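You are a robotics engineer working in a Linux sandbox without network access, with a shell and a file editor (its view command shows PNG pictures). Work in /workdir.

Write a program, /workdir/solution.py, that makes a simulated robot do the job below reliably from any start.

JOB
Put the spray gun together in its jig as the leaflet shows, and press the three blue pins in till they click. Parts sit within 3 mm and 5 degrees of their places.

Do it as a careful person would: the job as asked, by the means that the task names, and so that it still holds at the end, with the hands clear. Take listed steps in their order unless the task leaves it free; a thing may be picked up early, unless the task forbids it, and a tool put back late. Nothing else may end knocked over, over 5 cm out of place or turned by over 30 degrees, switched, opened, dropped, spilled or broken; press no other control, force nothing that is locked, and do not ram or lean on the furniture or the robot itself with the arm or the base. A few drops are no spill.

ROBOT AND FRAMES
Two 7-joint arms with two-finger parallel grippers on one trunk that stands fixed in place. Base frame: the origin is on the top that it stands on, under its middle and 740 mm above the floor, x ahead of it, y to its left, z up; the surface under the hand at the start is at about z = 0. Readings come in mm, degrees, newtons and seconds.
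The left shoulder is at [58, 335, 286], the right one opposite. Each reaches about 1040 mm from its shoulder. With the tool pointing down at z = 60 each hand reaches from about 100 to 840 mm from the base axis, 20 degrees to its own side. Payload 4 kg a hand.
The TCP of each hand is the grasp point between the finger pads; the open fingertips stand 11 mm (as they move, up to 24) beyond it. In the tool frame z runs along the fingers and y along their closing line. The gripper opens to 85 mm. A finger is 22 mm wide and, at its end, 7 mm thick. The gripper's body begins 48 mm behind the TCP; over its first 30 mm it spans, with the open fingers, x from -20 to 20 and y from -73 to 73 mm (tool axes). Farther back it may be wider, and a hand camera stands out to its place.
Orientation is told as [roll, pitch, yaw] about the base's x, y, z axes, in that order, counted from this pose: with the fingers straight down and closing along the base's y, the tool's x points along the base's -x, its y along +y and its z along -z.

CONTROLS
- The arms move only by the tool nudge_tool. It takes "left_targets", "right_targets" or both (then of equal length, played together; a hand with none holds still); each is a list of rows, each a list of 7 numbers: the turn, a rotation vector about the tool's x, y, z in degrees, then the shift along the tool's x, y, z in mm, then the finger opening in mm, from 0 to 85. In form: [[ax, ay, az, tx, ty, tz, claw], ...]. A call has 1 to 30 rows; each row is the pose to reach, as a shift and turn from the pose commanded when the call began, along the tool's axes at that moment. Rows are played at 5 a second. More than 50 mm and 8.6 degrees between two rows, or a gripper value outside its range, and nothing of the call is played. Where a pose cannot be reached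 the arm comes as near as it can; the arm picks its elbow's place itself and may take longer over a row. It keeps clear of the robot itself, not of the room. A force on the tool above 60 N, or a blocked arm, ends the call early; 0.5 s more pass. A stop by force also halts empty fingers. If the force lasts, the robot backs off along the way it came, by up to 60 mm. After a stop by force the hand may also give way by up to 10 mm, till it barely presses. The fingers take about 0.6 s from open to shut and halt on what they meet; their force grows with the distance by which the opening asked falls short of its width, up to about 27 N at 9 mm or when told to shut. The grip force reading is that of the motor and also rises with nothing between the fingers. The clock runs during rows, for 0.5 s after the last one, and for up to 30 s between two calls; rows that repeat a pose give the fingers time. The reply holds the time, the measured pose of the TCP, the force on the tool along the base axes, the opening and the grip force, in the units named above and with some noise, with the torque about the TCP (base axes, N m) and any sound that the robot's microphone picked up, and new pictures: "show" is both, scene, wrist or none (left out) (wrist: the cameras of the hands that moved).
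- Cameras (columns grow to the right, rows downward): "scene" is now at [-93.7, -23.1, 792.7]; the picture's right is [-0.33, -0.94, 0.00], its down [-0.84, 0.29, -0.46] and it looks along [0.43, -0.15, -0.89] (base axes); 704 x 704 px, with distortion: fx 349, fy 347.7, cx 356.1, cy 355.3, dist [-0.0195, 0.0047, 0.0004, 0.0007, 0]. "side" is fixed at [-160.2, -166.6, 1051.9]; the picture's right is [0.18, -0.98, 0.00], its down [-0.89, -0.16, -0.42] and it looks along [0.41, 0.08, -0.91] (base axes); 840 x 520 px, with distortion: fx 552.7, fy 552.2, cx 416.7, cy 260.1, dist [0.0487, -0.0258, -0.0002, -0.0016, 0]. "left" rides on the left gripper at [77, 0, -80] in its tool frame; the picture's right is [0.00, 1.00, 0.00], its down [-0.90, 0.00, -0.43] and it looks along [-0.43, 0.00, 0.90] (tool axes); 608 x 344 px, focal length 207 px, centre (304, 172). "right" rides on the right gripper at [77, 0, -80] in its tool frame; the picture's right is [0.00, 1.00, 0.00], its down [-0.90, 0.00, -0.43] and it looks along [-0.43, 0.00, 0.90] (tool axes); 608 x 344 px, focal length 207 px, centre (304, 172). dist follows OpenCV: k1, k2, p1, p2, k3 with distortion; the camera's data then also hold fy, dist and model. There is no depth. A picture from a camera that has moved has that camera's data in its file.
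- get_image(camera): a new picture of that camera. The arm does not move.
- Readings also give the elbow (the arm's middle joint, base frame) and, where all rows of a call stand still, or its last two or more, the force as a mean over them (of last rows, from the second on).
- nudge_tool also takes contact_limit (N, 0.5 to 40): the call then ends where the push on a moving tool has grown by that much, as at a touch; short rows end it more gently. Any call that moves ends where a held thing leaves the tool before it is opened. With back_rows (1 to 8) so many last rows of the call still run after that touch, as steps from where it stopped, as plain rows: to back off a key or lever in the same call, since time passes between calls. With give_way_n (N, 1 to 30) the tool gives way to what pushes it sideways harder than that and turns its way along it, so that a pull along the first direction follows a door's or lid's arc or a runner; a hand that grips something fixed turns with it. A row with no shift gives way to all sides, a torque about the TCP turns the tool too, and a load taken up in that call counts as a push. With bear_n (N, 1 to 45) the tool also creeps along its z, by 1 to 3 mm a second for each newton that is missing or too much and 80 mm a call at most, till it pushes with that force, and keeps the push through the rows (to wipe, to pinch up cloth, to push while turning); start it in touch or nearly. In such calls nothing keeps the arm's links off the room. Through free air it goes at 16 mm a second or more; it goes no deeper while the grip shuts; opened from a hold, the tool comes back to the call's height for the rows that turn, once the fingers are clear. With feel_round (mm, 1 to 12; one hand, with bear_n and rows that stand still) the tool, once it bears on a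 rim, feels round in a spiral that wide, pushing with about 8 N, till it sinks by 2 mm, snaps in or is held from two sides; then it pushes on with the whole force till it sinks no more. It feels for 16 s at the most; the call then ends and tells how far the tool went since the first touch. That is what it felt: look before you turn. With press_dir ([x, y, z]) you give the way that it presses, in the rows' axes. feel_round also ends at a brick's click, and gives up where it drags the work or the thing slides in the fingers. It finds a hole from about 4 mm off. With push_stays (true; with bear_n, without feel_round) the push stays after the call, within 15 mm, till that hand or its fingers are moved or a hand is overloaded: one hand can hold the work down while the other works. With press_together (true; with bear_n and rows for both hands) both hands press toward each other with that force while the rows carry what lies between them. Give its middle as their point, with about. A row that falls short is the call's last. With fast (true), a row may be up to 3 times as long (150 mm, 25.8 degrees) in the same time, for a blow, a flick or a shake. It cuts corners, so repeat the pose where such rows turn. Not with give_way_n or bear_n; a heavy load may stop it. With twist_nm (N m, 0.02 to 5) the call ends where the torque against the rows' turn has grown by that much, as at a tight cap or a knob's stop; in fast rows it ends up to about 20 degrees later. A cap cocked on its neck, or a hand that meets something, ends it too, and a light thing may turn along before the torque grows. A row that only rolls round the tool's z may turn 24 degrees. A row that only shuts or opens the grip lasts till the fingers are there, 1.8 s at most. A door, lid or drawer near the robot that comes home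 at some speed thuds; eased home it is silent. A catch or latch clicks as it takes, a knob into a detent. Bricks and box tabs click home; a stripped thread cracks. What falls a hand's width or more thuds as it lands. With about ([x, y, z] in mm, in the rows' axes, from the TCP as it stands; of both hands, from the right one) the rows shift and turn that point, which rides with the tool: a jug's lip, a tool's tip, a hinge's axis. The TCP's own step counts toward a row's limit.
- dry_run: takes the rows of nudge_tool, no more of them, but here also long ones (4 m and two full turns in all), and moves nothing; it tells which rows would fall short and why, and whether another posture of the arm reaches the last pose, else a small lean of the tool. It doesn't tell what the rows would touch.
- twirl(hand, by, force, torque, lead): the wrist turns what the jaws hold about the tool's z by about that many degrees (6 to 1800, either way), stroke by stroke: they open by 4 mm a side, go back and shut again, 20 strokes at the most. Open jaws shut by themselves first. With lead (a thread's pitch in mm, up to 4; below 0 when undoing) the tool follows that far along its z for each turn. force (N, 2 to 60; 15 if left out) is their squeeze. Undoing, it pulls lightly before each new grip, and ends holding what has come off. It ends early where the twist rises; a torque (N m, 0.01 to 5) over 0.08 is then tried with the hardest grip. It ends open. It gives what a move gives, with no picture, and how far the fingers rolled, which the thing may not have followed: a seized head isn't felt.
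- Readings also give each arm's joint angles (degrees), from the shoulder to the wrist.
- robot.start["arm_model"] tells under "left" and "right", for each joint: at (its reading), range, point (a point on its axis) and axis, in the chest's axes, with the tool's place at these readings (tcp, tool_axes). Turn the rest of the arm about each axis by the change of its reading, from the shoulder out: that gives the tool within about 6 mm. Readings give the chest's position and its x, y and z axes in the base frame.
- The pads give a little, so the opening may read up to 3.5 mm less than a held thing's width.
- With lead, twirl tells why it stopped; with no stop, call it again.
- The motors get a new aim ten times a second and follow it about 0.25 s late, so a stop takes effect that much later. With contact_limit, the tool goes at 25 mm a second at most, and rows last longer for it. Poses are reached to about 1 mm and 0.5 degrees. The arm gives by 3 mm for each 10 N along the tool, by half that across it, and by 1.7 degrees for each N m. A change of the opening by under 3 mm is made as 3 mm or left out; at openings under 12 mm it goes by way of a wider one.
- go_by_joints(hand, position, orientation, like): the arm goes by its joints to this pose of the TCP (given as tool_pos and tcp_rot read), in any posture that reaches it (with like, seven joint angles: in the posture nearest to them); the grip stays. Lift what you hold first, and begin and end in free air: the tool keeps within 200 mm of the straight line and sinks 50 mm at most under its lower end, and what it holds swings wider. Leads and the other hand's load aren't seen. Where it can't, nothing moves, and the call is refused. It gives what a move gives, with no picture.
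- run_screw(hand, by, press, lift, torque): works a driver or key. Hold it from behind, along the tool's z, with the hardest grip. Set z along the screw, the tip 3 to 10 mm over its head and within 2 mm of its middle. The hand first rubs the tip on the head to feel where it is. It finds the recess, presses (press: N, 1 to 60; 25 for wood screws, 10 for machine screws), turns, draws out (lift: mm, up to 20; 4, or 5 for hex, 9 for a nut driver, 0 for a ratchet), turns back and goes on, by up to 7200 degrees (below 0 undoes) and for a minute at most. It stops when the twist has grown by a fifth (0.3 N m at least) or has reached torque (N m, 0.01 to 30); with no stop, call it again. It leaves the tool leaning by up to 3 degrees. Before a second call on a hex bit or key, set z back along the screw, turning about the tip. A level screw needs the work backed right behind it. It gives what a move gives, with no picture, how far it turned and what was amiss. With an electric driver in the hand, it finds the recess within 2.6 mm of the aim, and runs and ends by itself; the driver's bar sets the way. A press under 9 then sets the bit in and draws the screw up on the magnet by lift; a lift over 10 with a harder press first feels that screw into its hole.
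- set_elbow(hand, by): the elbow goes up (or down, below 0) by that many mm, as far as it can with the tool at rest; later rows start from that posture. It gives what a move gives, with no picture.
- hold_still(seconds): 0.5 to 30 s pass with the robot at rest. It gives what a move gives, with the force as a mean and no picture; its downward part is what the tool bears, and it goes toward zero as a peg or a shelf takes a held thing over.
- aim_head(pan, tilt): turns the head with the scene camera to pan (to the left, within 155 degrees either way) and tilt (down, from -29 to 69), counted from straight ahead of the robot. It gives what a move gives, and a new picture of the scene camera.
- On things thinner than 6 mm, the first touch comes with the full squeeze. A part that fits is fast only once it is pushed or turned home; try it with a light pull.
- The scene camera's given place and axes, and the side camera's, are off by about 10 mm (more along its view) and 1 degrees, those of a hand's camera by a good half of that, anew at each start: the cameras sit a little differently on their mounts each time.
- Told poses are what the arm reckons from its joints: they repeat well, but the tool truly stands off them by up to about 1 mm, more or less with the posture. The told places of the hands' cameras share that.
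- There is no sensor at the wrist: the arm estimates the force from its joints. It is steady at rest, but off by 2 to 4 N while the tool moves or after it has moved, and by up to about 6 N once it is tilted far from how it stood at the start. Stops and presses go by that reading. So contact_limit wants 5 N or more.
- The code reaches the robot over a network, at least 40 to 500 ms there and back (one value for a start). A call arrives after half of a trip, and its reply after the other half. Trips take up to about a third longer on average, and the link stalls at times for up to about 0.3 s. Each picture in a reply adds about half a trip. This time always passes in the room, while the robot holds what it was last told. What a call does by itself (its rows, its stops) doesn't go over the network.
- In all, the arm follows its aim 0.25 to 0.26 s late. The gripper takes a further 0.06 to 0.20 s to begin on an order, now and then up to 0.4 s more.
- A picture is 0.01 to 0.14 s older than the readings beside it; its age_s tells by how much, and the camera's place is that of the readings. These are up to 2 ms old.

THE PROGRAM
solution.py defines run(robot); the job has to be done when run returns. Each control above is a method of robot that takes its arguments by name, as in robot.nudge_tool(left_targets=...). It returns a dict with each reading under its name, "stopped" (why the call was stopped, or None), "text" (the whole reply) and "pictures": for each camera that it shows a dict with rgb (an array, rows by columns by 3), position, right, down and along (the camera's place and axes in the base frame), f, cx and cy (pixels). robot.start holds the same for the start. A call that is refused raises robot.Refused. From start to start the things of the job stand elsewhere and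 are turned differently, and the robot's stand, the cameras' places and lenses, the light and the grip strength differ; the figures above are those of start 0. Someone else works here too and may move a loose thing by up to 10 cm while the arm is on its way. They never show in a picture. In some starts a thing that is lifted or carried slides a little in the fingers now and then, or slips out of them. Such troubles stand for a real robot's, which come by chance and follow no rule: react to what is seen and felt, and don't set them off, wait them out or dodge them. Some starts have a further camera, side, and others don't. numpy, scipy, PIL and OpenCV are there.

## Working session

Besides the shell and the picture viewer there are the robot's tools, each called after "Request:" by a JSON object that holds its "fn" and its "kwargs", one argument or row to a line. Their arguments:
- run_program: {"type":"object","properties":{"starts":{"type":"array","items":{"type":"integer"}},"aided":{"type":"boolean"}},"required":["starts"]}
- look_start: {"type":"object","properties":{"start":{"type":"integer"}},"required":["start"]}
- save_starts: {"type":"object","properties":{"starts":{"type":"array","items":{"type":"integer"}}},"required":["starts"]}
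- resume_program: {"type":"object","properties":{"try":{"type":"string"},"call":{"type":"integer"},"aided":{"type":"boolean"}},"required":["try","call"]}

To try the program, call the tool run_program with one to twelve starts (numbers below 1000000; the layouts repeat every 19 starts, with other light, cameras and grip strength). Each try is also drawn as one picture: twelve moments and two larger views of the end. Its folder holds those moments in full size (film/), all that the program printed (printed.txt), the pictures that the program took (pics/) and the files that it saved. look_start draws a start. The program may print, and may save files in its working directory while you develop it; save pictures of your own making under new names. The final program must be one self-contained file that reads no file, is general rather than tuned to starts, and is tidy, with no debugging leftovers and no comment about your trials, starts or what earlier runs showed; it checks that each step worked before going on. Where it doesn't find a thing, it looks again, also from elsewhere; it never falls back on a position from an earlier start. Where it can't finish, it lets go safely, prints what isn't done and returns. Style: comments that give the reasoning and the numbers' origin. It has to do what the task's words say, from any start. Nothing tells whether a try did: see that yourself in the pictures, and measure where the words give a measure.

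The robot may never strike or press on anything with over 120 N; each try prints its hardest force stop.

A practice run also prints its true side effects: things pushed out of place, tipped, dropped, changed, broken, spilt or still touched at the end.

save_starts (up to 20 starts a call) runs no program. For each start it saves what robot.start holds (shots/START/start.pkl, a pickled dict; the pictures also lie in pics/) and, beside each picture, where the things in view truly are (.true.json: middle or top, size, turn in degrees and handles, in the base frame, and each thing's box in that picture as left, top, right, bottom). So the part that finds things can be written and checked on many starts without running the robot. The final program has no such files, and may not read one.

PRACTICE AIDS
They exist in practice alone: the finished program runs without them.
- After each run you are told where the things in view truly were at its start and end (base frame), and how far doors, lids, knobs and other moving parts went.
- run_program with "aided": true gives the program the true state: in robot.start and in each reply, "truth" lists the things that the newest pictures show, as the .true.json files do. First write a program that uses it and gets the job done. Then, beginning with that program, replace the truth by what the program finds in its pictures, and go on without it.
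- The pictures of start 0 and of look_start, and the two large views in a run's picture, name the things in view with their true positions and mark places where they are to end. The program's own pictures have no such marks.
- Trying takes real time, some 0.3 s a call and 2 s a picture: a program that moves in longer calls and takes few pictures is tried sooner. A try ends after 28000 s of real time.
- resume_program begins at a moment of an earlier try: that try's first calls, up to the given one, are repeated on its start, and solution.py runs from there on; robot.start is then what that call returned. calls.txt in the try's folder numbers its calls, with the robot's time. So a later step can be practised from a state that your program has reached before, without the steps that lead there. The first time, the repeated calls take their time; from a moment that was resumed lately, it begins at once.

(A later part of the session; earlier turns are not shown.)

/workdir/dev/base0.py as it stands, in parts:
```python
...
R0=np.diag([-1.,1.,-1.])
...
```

Request:
{"fn": "run_program", "kwargs": {
  "starts": [0]
}}

```text
start 0: the program ran to its end; ended at 140 s after 116 calls; force stops 0; side effects: none; picture: runs/003_start0/film.png
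truly, at the start (base frame, mm): safety catch middle [162.0, -141.0, 10.0], turned 101.0 degrees; trigger middle [322.0, 221.0, 10.0], turned 88.0 degrees; gun valve middle [471.0, 55.0, 10.0], turned -91.0 degrees; gun cover middle [264.0, -448.0, 7.0], turned 7.0 degrees; trigger spring middle [507.0, 132.0, 25.0], turned -95.0 degrees; push pin middle [326.0, 29.0, 6.0], turned -3.0 degrees; push pin middle [101.0, 185.0, 6.0], turned 50.0 degrees; push pin middle [112.0, 47.0, 6.0], turned -118.0 degrees; gun shell middle [364.0, -199.0, 20.0], turned -90.0 degrees; leaflet middle [609.0, -291.0, 133.0], turned -85.0 degrees; pump manifold middle [440.0, 330.0, 28.0], turned -90.0 degrees; parts block middle [485.0, 134.0, 11.0], turned -95.0 degrees; plunger seal middle [340.0, 277.0, 5.0], turned -90.0 degrees; plunger seal middle [340.0, 341.0, 5.0], turned -90.0 degrees; plunger seal middle [340.0, 405.0, 5.0], turned -90.0 degrees; brass ring middle [270.0, 277.0, 5.0], turned -90.0 degrees
truly, at the end (base frame, mm): safety catch middle [162.0, -141.0, 10.0], turned 101.0 degrees; trigger middle [322.0, 221.0, 10.0], turned 88.0 degrees; gun valve middle [471.0, 55.0, 10.0], turned -91.0 degrees; gun cover middle [264.0, -448.0, 7.0], turned 7.0 degrees; trigger spring middle [507.0, 132.0, 25.0], turned -95.0 degrees; push pin middle [326.0, 29.0, 6.0], turned -3.0 degrees; push pin middle [101.0, 185.0, 6.0], turned 50.0 degrees; push pin middle [112.0, 47.0, 6.0], turned -118.0 degrees; plunger seal middle [340.0, 277.0, 5.0], turned -90.0 degrees; pump manifold middle [440.0, 330.0, 28.0], turned -90.0 degrees; parts block middle [485.0, 134.0, 11.0], turned -95.0 degrees; brass ring middle [270.0, 277.0, 5.0], turned -90.0 degrees; plunger seal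 middle [340.0, 341.0, 5.0], turned -90.0 degrees; gun shell middle [364.0, -199.0, 20.0], turned -90.0 degrees; brass ring middle [270.0, 341.0, 5.0], turned -90.0 degrees; plunger seal middle [340.0, 405.0, 5.0], turned -90.0 degrees
. -300.  250.] [0. 0. 0.] got [ 299.5 -300.6  249.8] [0.0, 0.2, 0.0] F [-1.3, 0.7, -0.9] gap 85.1 0.0 t 93.5
left want [400. 200. 200.] [0. 0. 0.] got [399.1 199.6 199.1] [0.1, 0.0, -0.1] F [-2.2, -1.1, 0.7] gap 85.1 0.1 t 95.2
left want [356.8 221.   45. ] [ 0. 25.  0.] got [357.1 221.1  45. ] [-0.1, 24.8, 0.0] F [-2.3, -2.7, -1.4] gap 85.1 0.1 t 97.1
left want [338.7 221.   56.4] [0. 0. 0.] got [338.4 221.   56.5] [-0.2, -0.1, 0.1] F [-1.7, -1.4, 0.3] gap 85.1 0.0 t 98.9
left want [330.4 206.5  56.4] [  0.   0. -60.] got [330.5 206.6  56.2] [0.0, -0.2, -59.8] F [-3.1, -1.1, -0.3] gap 85.1 0.2 t 101.5
left want [330.4 235.5  56.4] [ 0.  0. 60.] got [330.4 235.4  56.5] [-0.1, 0.0, 59.9] F [-1.8, -1.4, -1.1] gap 85.1 0.1 t 105.5
left want [400. 200. 200.] [0. 0. 0.] got [399.9 199.9 199.7] [-0.1, 0.2, -0.3] F [-2.4, 0.6, -0.3] gap 85.1 0.0 t 107.9
left want [534.8 132.   55. ] [ 0. 25.  0.] got [534.6 132.   54.6] [0.0, 25.1, 0.0] F [-3.5, 0.2, -1.4] gap 85.1 0.2 t 110.1
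left want [518.9 132.   66.9] [0. 0. 0.] got [518.5 132.1  67.2] [0.1, 0.0, 0.0] F [-1.9, 0.5, -1.8] gap 85.1 0.0 t 112.0
left want [507.4 132.   70.3] [  0. -15.   0.] got [507.6 132.   70.2] [-0.2, -15.0, 0.3] F [-0.9, -0.8, -0.3] gap 85.1 0.1 t 113.6
left want [509.4 115.6  66.9] [  0.   0. -60.] got [509.4 115.6  66.6] [0.1, 0.1, -60.1] F [-0.5, -0.2, -1.1] gap 85.1 0.0 t 116.2
left want [509.4 148.4  66.9] [ 0.  0. 60.] got [509.5 148.6  67.3] [0.2, 0.0, 59.9] F [-1.9, -0.9, -0.8] gap 85.1 0.0 t 120.2
left want [400. 200. 200.] [0. 0. 0.] got [399.5 200.1 199.6] [-0.1, 0.1, -0.2] F [-2.0, -0.5, 0.3] gap 85.1 0.1 t 122.7
left want [505.3  55.   95. ] [ 0. 25.  0.] got [504.9  54.6  94.1] [0.0, 25.2, 0.0] F [-3.6, -0.6, -2.6] gap 85.1 0.0 t 124.7
left want [466.2  55.  101.5] [0. 0. 0.] got [465.9  55.3 101.4] [-0.2, 0.0, 0.1] F [-0.3, 1.2, -1.7] gap 85.1 0.1 t 126.5
left want [467.6  58.4 101.5] [  0.   0. -45.] got [467.4  58.7 101. ] [0.1, 0.0, -45.0] F [-2.9, 0.9, -0.2] gap 85.1 0.0 t 129.0
left want [360.8  29.   36. ] [ 0. 25.  0.] got [360.8  29.2  35.8] [0.1, 24.8, 0.1] F [-2.1, -1.0, -1.5] gap 85.1 0.0 t 131.4
left want [344.9  29.   47.9] [0. 0. 0.] got [344.6  28.6  47.4] [-0.1, 0.1, 0.1] F [-2.1, 0.7, -1.7] gap 85.1 0.0 t 133.2
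left want [329.3  10.4  47.9] [  0.   0. -80.] got [329.9   9.9  47.3] [0.0, 0.2, -79.9] F [-0.4, -1.2, -0.1] gap 85.1 0.1 t 136.4
left want [400. 200. 200.] [0. 0. 0.] got [399.7 200.7 200. ] [0.0, -0.2, 0.1] F [-2.2, -0.2, -0.2] gap 85.1 0.0 t 139.5
```

```bash
cd /workdir; cat > dev/vw.py <<'EOF'
import pickle,cv2,numpy as np,sys,glob
def load(f): return pickle.load(open(f,'rb'))
def gam(im,g=0.55): return (255*(im/255.)**g).astype(np.uint8)
def mont(ims,cols,out):
    h=max(i.shape[0] for i in ims); w=max(i.shape[1] for i in ims)
    ims=[cv2.copyMakeBorder(i,0,h-i.shape[0],0,w-i.shape[1],cv2.BORDER_CONSTANT) for i in ims]
    while len(ims)%cols: ims.append(ims[0]*0)
    cv2.imwrite(out,np.vstack([np.hstack(ims[k:k+cols]) for k in range(0,len(ims),cols)]))
def crop(p,box=None,s=2,g=0.55,flip=True):
    im=p['rgb'][:,:,::-1]
    if box: im=im[box[1]:box[3],box[0]:box[2]]
    if flip: im=im[::-1,::-1]
    return gam(cv2.resize(np.ascontiguousarray(im),None,fx=s,fy=s,interpolation=cv2.INTER_CUBIC),g)
EOF
python3 -c "
import sys; sys.path.insert(0,'dev')
from vw import *
D='runs/003_start0/'
mont([crop(load(D+f'shell_{k:02d}.pkl'),(150,20,460,320),2.6,0.5) for k in (0,1,3,6)],2,'tmp/a.png')
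"
```

```text
(no output)
```

View /workdir/tmp/a.png

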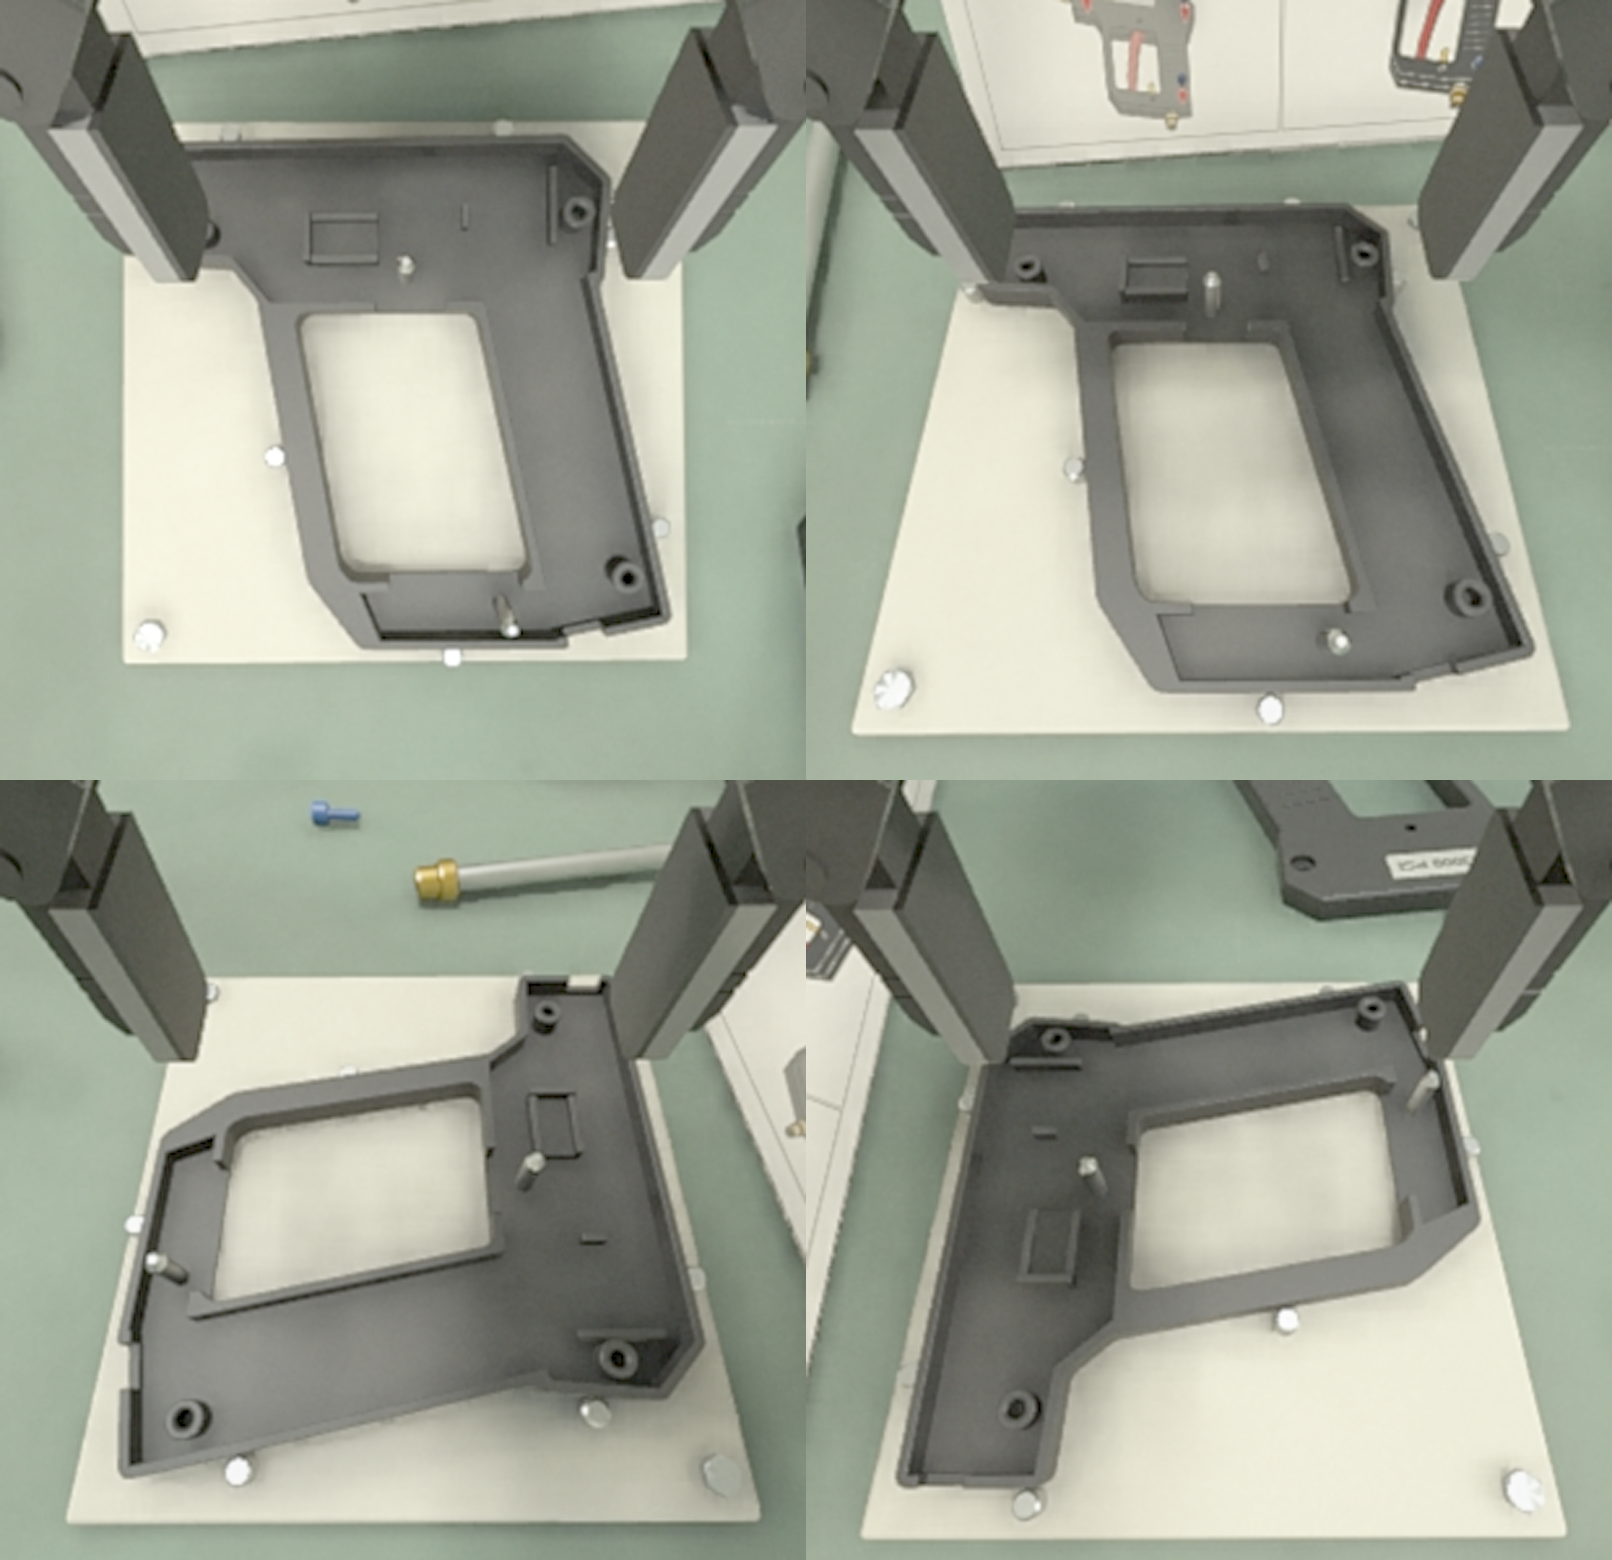

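```bash
cd /workdir; python3 -c "
import sys; sys.path.insert(0,'dev')
from vw import *
D='runs/003_start0/'
ims=[crop(load(D+f'catch_{k:02d}.pkl'),(254,122,354,222),4,0.7) for k in range(4)]
ims+=[crop(load(D+f'spring_{k:02d}.pkl'),(254,122,354,222),4,0.7) for k in range(5)]
ims+=[crop(load(D+f'pin_{k:02d}.pkl'),(274,142,334,202),400/60,0.7) for k in range(3)]
mont(ims,4,'tmp/a.png')
ims=[crop(load(D+f'trig_{k:02d}.pkl'),(150,30,460,320),1.7,0.7) for k in (0,1,2)]
ims+=[crop(load(D+f'valve_{k:02d}.pkl'),(150,30,460,320),1.7,0.7) for k in (0,2)]
ims+=[crop(load(D+f'spring_{k:02d}.pkl'),(150,30,460,320),1.7,0.7) for k in (3,)]
ims+=[crop(load(D+f'cover_{k:02d}.pkl'),(150,30,460,320),1.7,0.5) for k in (0,1,3)]
mont(ims,3,'tmp/b.png')
"
```

```text
(no output)
```

View /workdir/tmp/a.png

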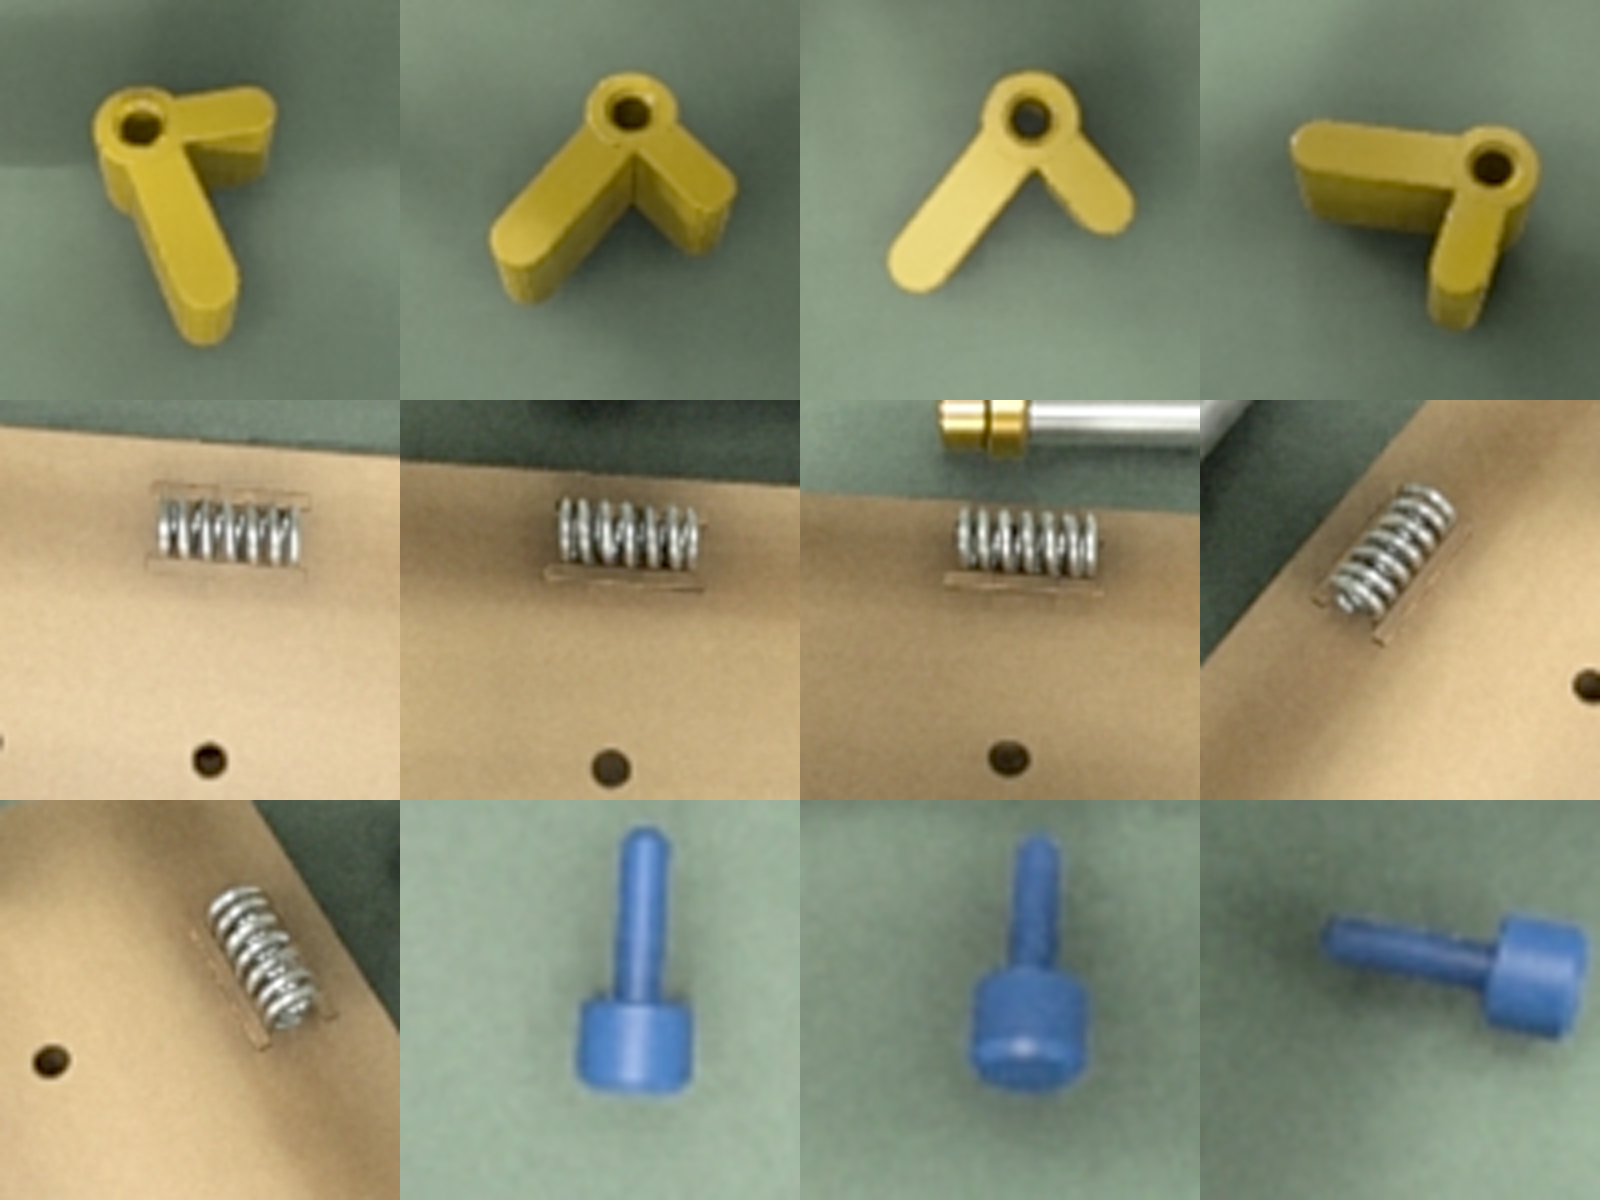

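View /workdir/tmp/b.png

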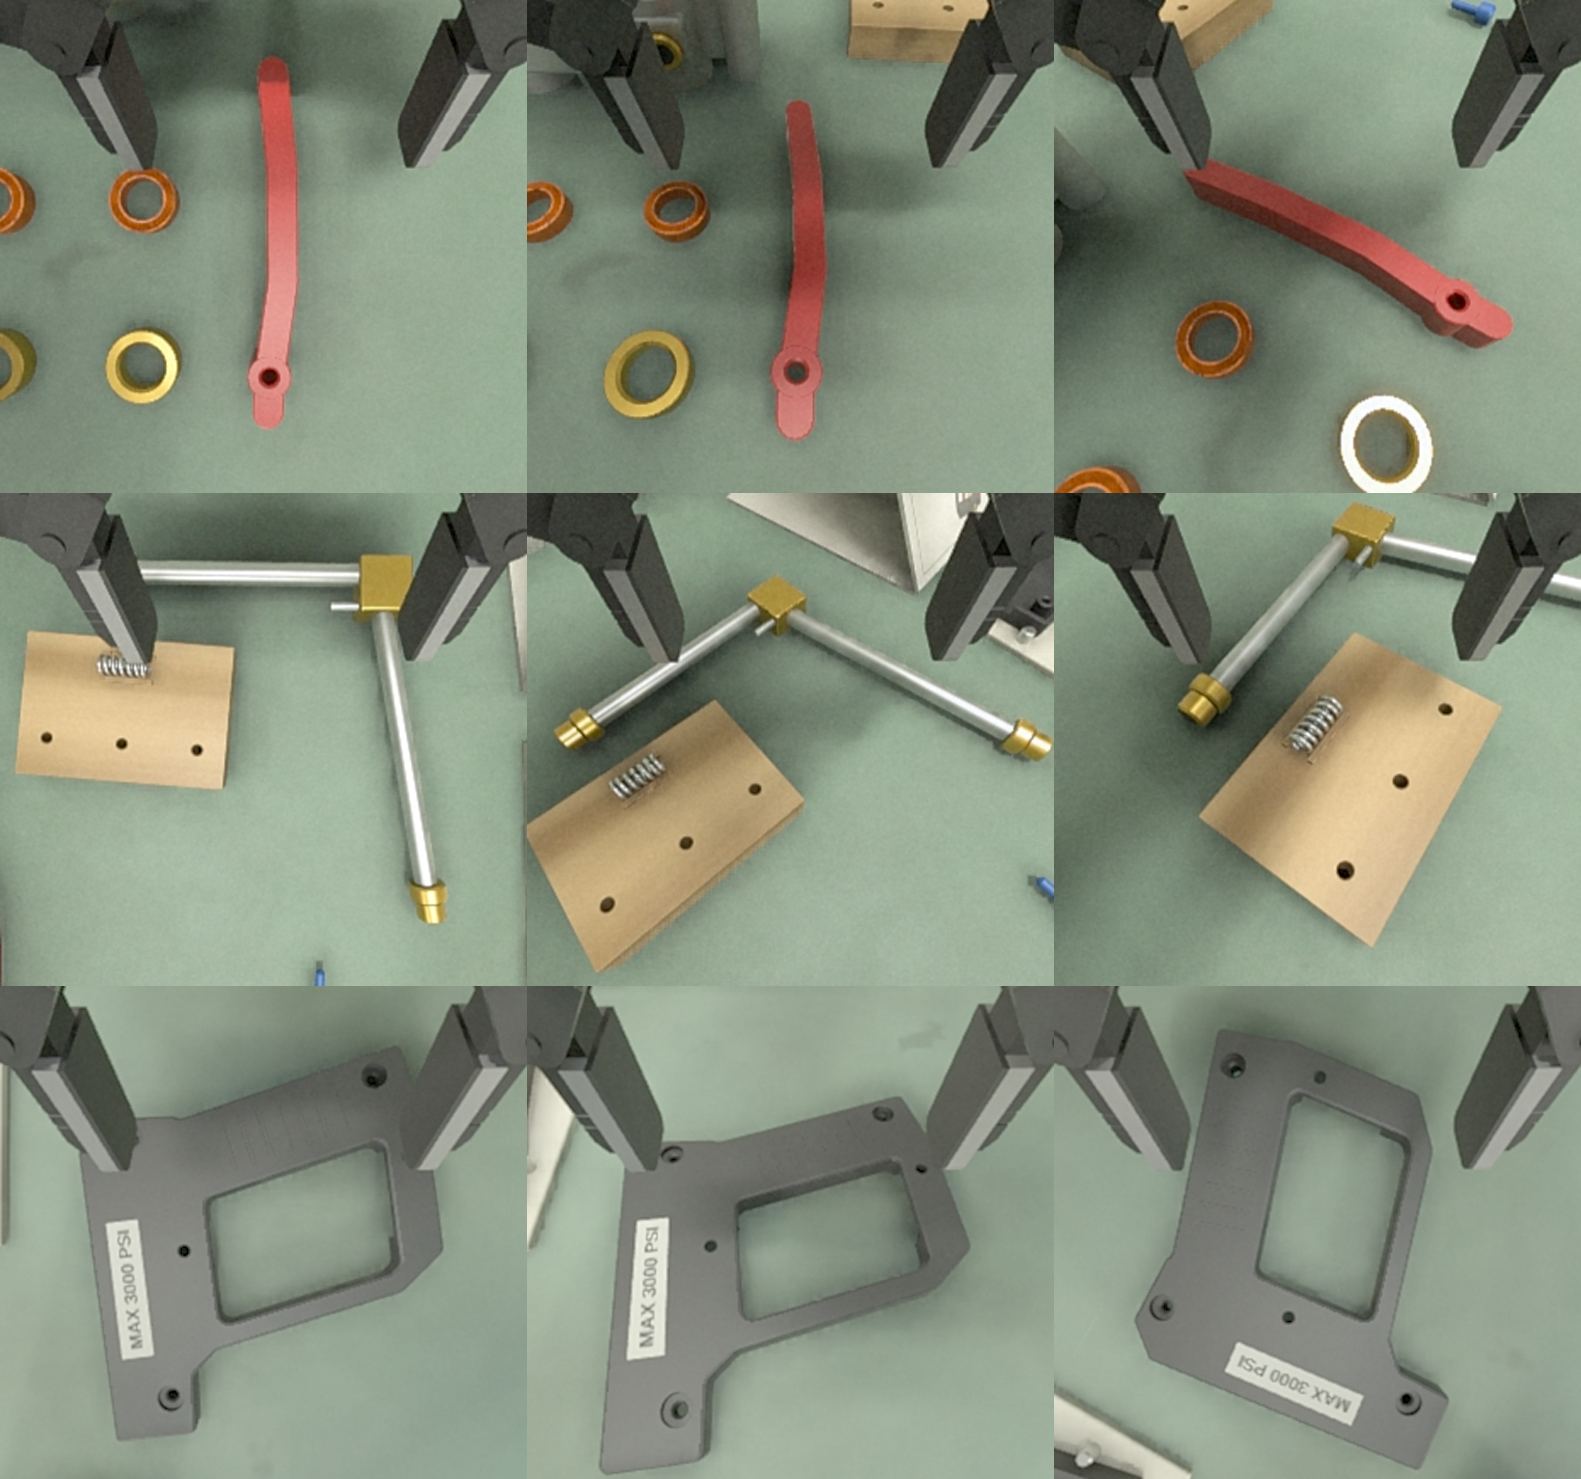

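```bash
cd /workdir; cat > dev/geo.py <<'EOF'
import numpy as np, cv2, pickle
from scipy.spatial.transform import Rotation as Rot
from scipy.optimize import least_squares
from vw import *
def rz(a):
    c,s=np.cos(np.radians(a)),np.sin(np.radians(a)); return np.array([[c,-s,0],[s,c,0],[0,0,1.]])
class Cam:
    def __init__(s,p,corr=None):
        s.p=p; s.rgb=p['rgb']; s.f=p['f']; s.c0=np.array([p['cx'],p['cy']])-0.5
        R=np.array([p['right'],p['down'],p['along']]).T; u,_,v=np.linalg.svd(R); s.R0=u@v; s.o0=np.array(p['position'],float)
        s.set(np.zeros(6) if corr is None else corr)
    def set(s,k):
        s.o=s.o0+s.R0@k[:3]; s.R=s.R0@Rot.from_rotvec(k[3:6],degrees=True).as_matrix()
        if len(k)>6: s.f=s.p['f']*(1+k[6]/100)
        return s
    def proj(s,P):
        q=(np.asarray(P,float)-s.o)@s.R
        return q[...,:2]/q[...,2:]*s.f+s.c0
    def back(s,uv,z):
        uv=np.asarray(uv,float); d=np.concatenate([(uv-s.c0)/s.f,np.ones(uv.shape[:-1]+(1,))],-1)@s.R.T
        return s.o+d*((z-s.o[2])/d[...,2:])
def ortho(cam,org,yaw,z,box,sc,g=0.55,grid=10):
    x0,x1,y0,y1=box
    X,Y=np.meshgrid(np.arange(x0,x1,1/sc),np.arange(y1,y0,-1/sc))
    P=np.stack([X,Y,X*0],-1)@rz(yaw).T+[org[0],org[1],z]
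    uv=cam.proj(P).astype(np.float32)
    im=gam(cv2.remap(np.ascontiguousarray(cam.rgb[:,:,::-1]),uv[...,0],uv[...,1],cv2.INTER_CUBIC),g)
    if grid:
        ov=im.copy()
        for x in range(int(np.ceil(x0/grid))*grid,int(x1),grid):
            u=int(round((x-x0)*sc)); cv2.line(ov,(u,0),(u,im.shape[0]),(255,255,0),1); cv2.putText(im,str(x),(u+2,12),0,.4,(0,0,255),1);cv2.putText(ov,str(x),(u+2,12),0,.4,(0,0,255),1)
        for y in range(int(np.ceil(y0/grid))*grid,int(y1),grid):
            v=int(round((y1-y)*sc)); cv2.line(ov,(0,v),(im.shape[1],v),(255,255,0),1); cv2.putText(im,str(y),(2,v-2),0,.4,(0,0,255),1);cv2.putText(ov,str(y),(2,v-2),0,.4,(0,0,255),1)
        im=cv2.addWeighted(im,.75,ov,.25,0)
    return im
def find_edges(F,p,n,L):
    t=np.arange(-L-1.5,L+1.51,0.5)
    tg=np.stack([-n[:,1],n[:,0]],-1)
    v=0
    for o in(-1,0,1):
        q=(p[:,None]+o*tg[:,None]+t[None,:,None]*n[:,None]).astype(np.float32)
        v=v+cv2.remap(F,q[...,0],q[...,1],cv2.INTER_CUBIC,borderMode=cv2.BORDER_REPLICATE)/3
    d=v[:,4:]+v[:,3:-1]-v[:,1:-3]-v[:,:-4]; tt=t[2:-2]
    k=np.argmax(d[:,1:-1],1)+1; i=np.arange(len(p))
    a,b,c=d[i,k-1],d[i,k],d[i,k+1]
    off=tt[k]+.5*np.clip(.5*(a-c)/np.minimum(a-2*b+c,-1e-6),-1,1)
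    ok=(b>=a)&(b>=c)&(p[:,0]>3)&(p[:,1]>3)&(p[:,0]<F.shape[1]-4)&(p[:,1]<F.shape[0]-4)
    return p+n*off[:,None],b*ok
EOF
python3 -c "
import sys; sys.path.insert(0,'dev')
from geo import *
D='runs/003_start0/'
c=Cam(load(D+'shell_00.pkl'))
cv2.imwrite('tmp/a.png',ortho(c,(364,-199),-90,6,(-130,130,-125,125),4.5))
mont([crop(load(D+f'fing_{k}.pkl'),None,1.3,0.5,False) for k in (85,60,40,20,10,0)],2,'tmp/b.png')
"
```

```text
(no output)
```

View /workdir/tmp/a.png

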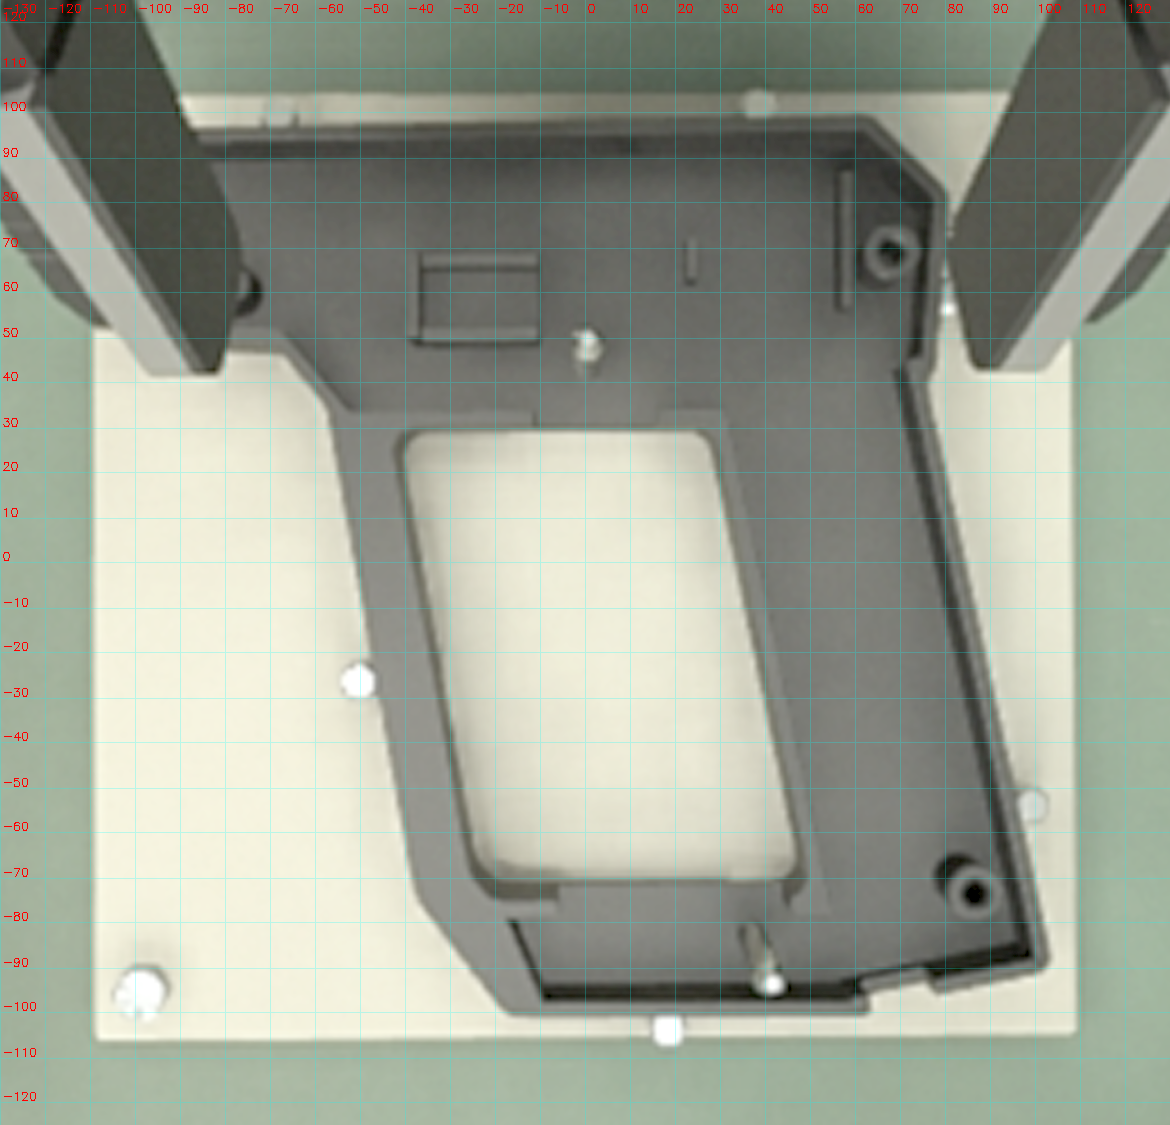

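View /workdir/tmp/b.png

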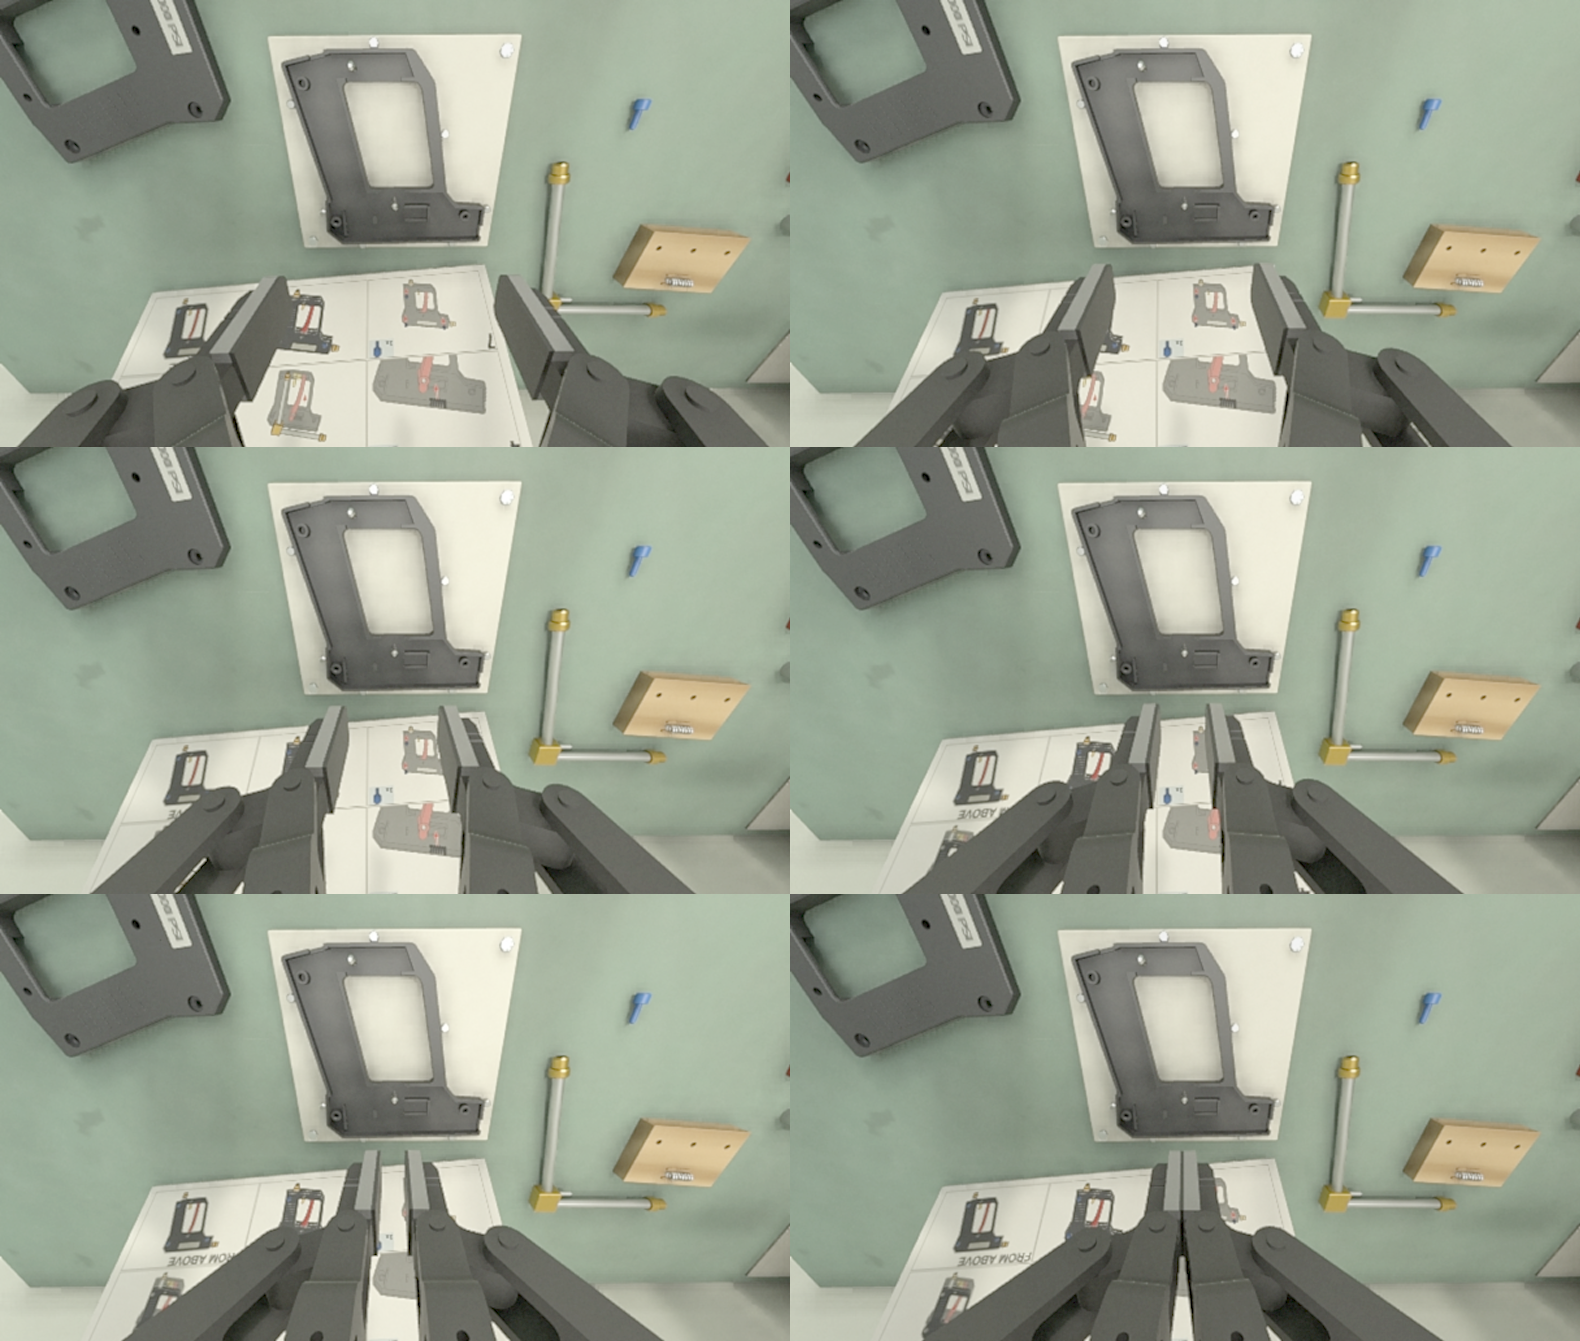

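```bash
cd /workdir; cat > dev/cal0.py <<'EOF'
import sys,glob; sys.path.insert(0,'dev')
from geo import *
D='runs/003_start0/'
fs=sorted(glob.glob(D+'shell_*.pkl')+glob.glob(D+'sh?_*.pkl'))+[D+'fing_85.pkl']
cams=[Cam(load(f)) for f in fs]
def plate_pts(g,cam):
    # g: cx,cy,yaw,W,H
    W,H=g[3]/2,g[4]/2
    V=np.array([[-W,-H],[W,-H],[W,H],[-W,H]]); P=[];N=[]
    for a,b in zip(V,np.roll(V,-1,0)):
        t=np.linspace(.04,.96,40)[:,None]; d=(b-a)/np.linalg.norm(b-a)
        P.append(a+t*(b-a)); N.append(np.tile([d[1],-d[0]],(40,1)))
    P=np.vstack(P);N=np.vstack(N)
    R=rz(g[2]); P=np.c_[P,np.full(len(P),6.)]@R.T+[g[0],g[1],0]; N=np.c_[N,np.zeros(len(N))]@R.T
    return P,N
def nrm(cam,P,N):
    T=np.cross([0,0,1],N); p=cam.proj(P); t=cam.proj(P+T*.1)-p; t/=np.linalg.norm(t,axis=1)[:,None]
    n=np.stack([-t[:,1],t[:,0]],1); s=np.sign(((cam.proj(P+N*.1)-p)*n).sum(1)); return p,n*s[:,None]
x=np.r_[364,-199,-90,218,210,np.zeros(7)]
for L in (10,7,4,3,2,2):
    obs=[]
    for c in cams:
        c.set(x[5:]); P,N=plate_pts(x,c); p,n=nrm(c,P,N)
        F=-c.rgb[...,0].astype(np.float32)
        q,w=find_edges(F,p,n,L)
        out=cv2.remap(c.rgb,*(q+n*4).astype(np.float32).T[:,:,None],cv2.INTER_LINEAR)[:,0].astype(float)
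        ins=cv2.remap(c.rgb,*(q-n*2).astype(np.float32).T[:,:,None],cv2.INTER_LINEAR)[:,0].astype(float)
        ok=(w>30)&(out[:,1]>out[:,0]*1.15)&(ins[:,0]>ins[:,1]*.95)&(ins[:,0]>90)
        face=((c.o-P)*N).sum(1)>0
        ok&=~face
        obs.append((ok,q,n))
    def res(x):
        r=[]
        for c,(ok,q,n) in zip(cams,obs):
            c.set(x[5:]); P,N=plate_pts(x,c); r.append(((c.proj(P)-q)*n).sum(1)[ok])
        return np.concatenate(r)
    s=least_squares(res,x,loss='soft_l1',f_scale=.5); x=s.x
    print(L,np.round(x,2),len(s.fun),np.std(s.fun),np.median(abs(s.fun)))
for f,c,(ok,q,n) in zip(fs,cams,obs):
    P,N=plate_pts(x,c); r=((c.proj(P)-q)*n).sum(1); print(f[-12:],[ (round(np.median(r[k*40:k*40+40][ok[k*40:k*40+40]]),2) if ok[k*40:k*40+40].any() else None) for k in range(4)])
np.save('tmp/cal0.npy',x)
EOF
python3 dev/cal0.py | sed 's/np.float64//g'
```

```text
10 [ 3.6595e+02 -1.9773e+02 -9.0040e+01  2.1339e+02  2.0546e+02  1.1600e+00
  1.3300e+00  4.0400e+00 -3.3000e-01 -8.0000e-02  3.5000e-01  2.0000e-02] 2333 0.4199669920261463 0.16007152799743776
7 [ 3.6594e+02 -1.9772e+02 -9.0050e+01  2.1337e+02  2.0544e+02  1.1900e+00
  1.3300e+00  4.0600e+00 -3.3000e-01 -8.0000e-02  3.5000e-01  1.0000e-02] 2329 0.3978277249839907 0.15258385651703638
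4 [ 3.6594e+02 -1.9772e+02 -9.0050e+01  2.1337e+02  2.0544e+02  1.1800e+00
  1.3200e+00  4.0600e+00 -3.3000e-01 -8.0000e-02  3.5000e-01  1.0000e-02] 2325 0.36962673482430486 0.15182253235127777
3 [ 3.6594e+02 -1.9772e+02 -9.0050e+01  2.1337e+02  2.0544e+02  1.1800e+00
  1.3200e+00  4.0500e+00 -3.3000e-01 -8.0000e-02  3.5000e-01  2.0000e-02] 2321 0.3349294129505708 0.15076443654144303
2 [ 3.6594e+02 -1.9772e+02 -9.0050e+01  2.1338e+02  2.0544e+02  1.1800e+00
  1.3100e+00  4.0400e+00 -3.3000e-01 -8.0000e-02  3.5000e-01  2.0000e-02] 2315 0.3042865680011006 0.15012818268786954
2 [ 3.6594e+02 -1.9772e+02 -9.0050e+01  2.1338e+02  2.0544e+02  1.1800e+00
  1.3100e+00  4.0500e+00 -3.3000e-01 -8.0000e-02  3.5000e-01  1.0000e-02] 2316 0.3046173223812714 0.15057192269058975
0/sh0_00.pkl [None, (-0.18), (0.05), (0.15)]
0/sh0_01.pkl [None, (0.17), (0.46), (0.01)]
0/sh1_00.pkl [None, (0.26), (-0.17), (-0.16)]
0/sh1_01.pkl [None, (-0.01), (0.19), (0.06)]
0/sh2_00.pkl [None, (0.08), (-0.17), (0.01)]
0/sh2_01.pkl [None, (0.08), (0.04), (-0.15)]
0/sh3_00.pkl [(0.19), (0.18), None, (-0.06)]
0/sh3_01.pkl [None, (-0.04), (-0.0), (0.08)]
0/sh4_00.pkl [(-0.05), (-0.03), None, (-0.48)]
0/sh4_01.pkl [None, (0.19), (-0.29), (-0.06)]
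0/sh5_00.pkl [(0.35), (-0.03), (0.04), (0.31)]
0/sh5_01.pkl [None, (-0.23), None, (0.4)]
0/sh6_00.pkl [(0.15), (-0.05), (0.2), (0.24)]
0/sh6_01.pkl [None, (-0.2), (0.13), (0.1)]
shell_00.pkl [(0.27), (0.11), (-0.31), (0.06)]
shell_01.pkl [(0.18), (-0.04), (-0.31), (0.02)]
shell_02.pkl [(0.15), (-0.08), (0.03), (0.06)]
shell_03.pkl [(-0.28), (0.02), (0.26), (-0.22)]
shell_04.pkl [(-0.09), (-0.01), (0.42), (0.23)]
shell_05.pkl [(-0.45), (0.29), (0.25), (-0.34)]
shell_06.pkl [(-0.27), (0.17), (0.5), (-0.78)]
shell_07.pkl [(0.32), (-0.27), (-0.27), (0.11)]
shell_08.pkl [(-0.61), (0.09), (0.18), (-0.04)]
/fing_85.pkl [(-0.01), (0.04), (0.02), (0.0)]
```

```bash
cd /workdir; python3 -c "
import sys; sys.path.insert(0,'dev')
from geo import *
D='runs/003_start0/'
x=np.load('tmp/cal0.npy')
ims=[]
for f in ('shell_04','sh1_00'):
    c=Cam(load(D+f+'.pkl'),x[5:11])
    ims.append(ortho(c,x[:2],x[2],20,(-105,105,-100,100),4.8,0.5))
mont(ims,2,'tmp/a.png')
ims=[]
for f in ('cover_00','cover_03'):
    c=Cam(load(D+f+'.pkl'),x[5:11])
    ims.append(ortho(c,(264,-448),7,14,(-105,105,-100,100),4.8,0.5))
mont(ims,2,'tmp/b.png')
"
```

```text
(no output)
```

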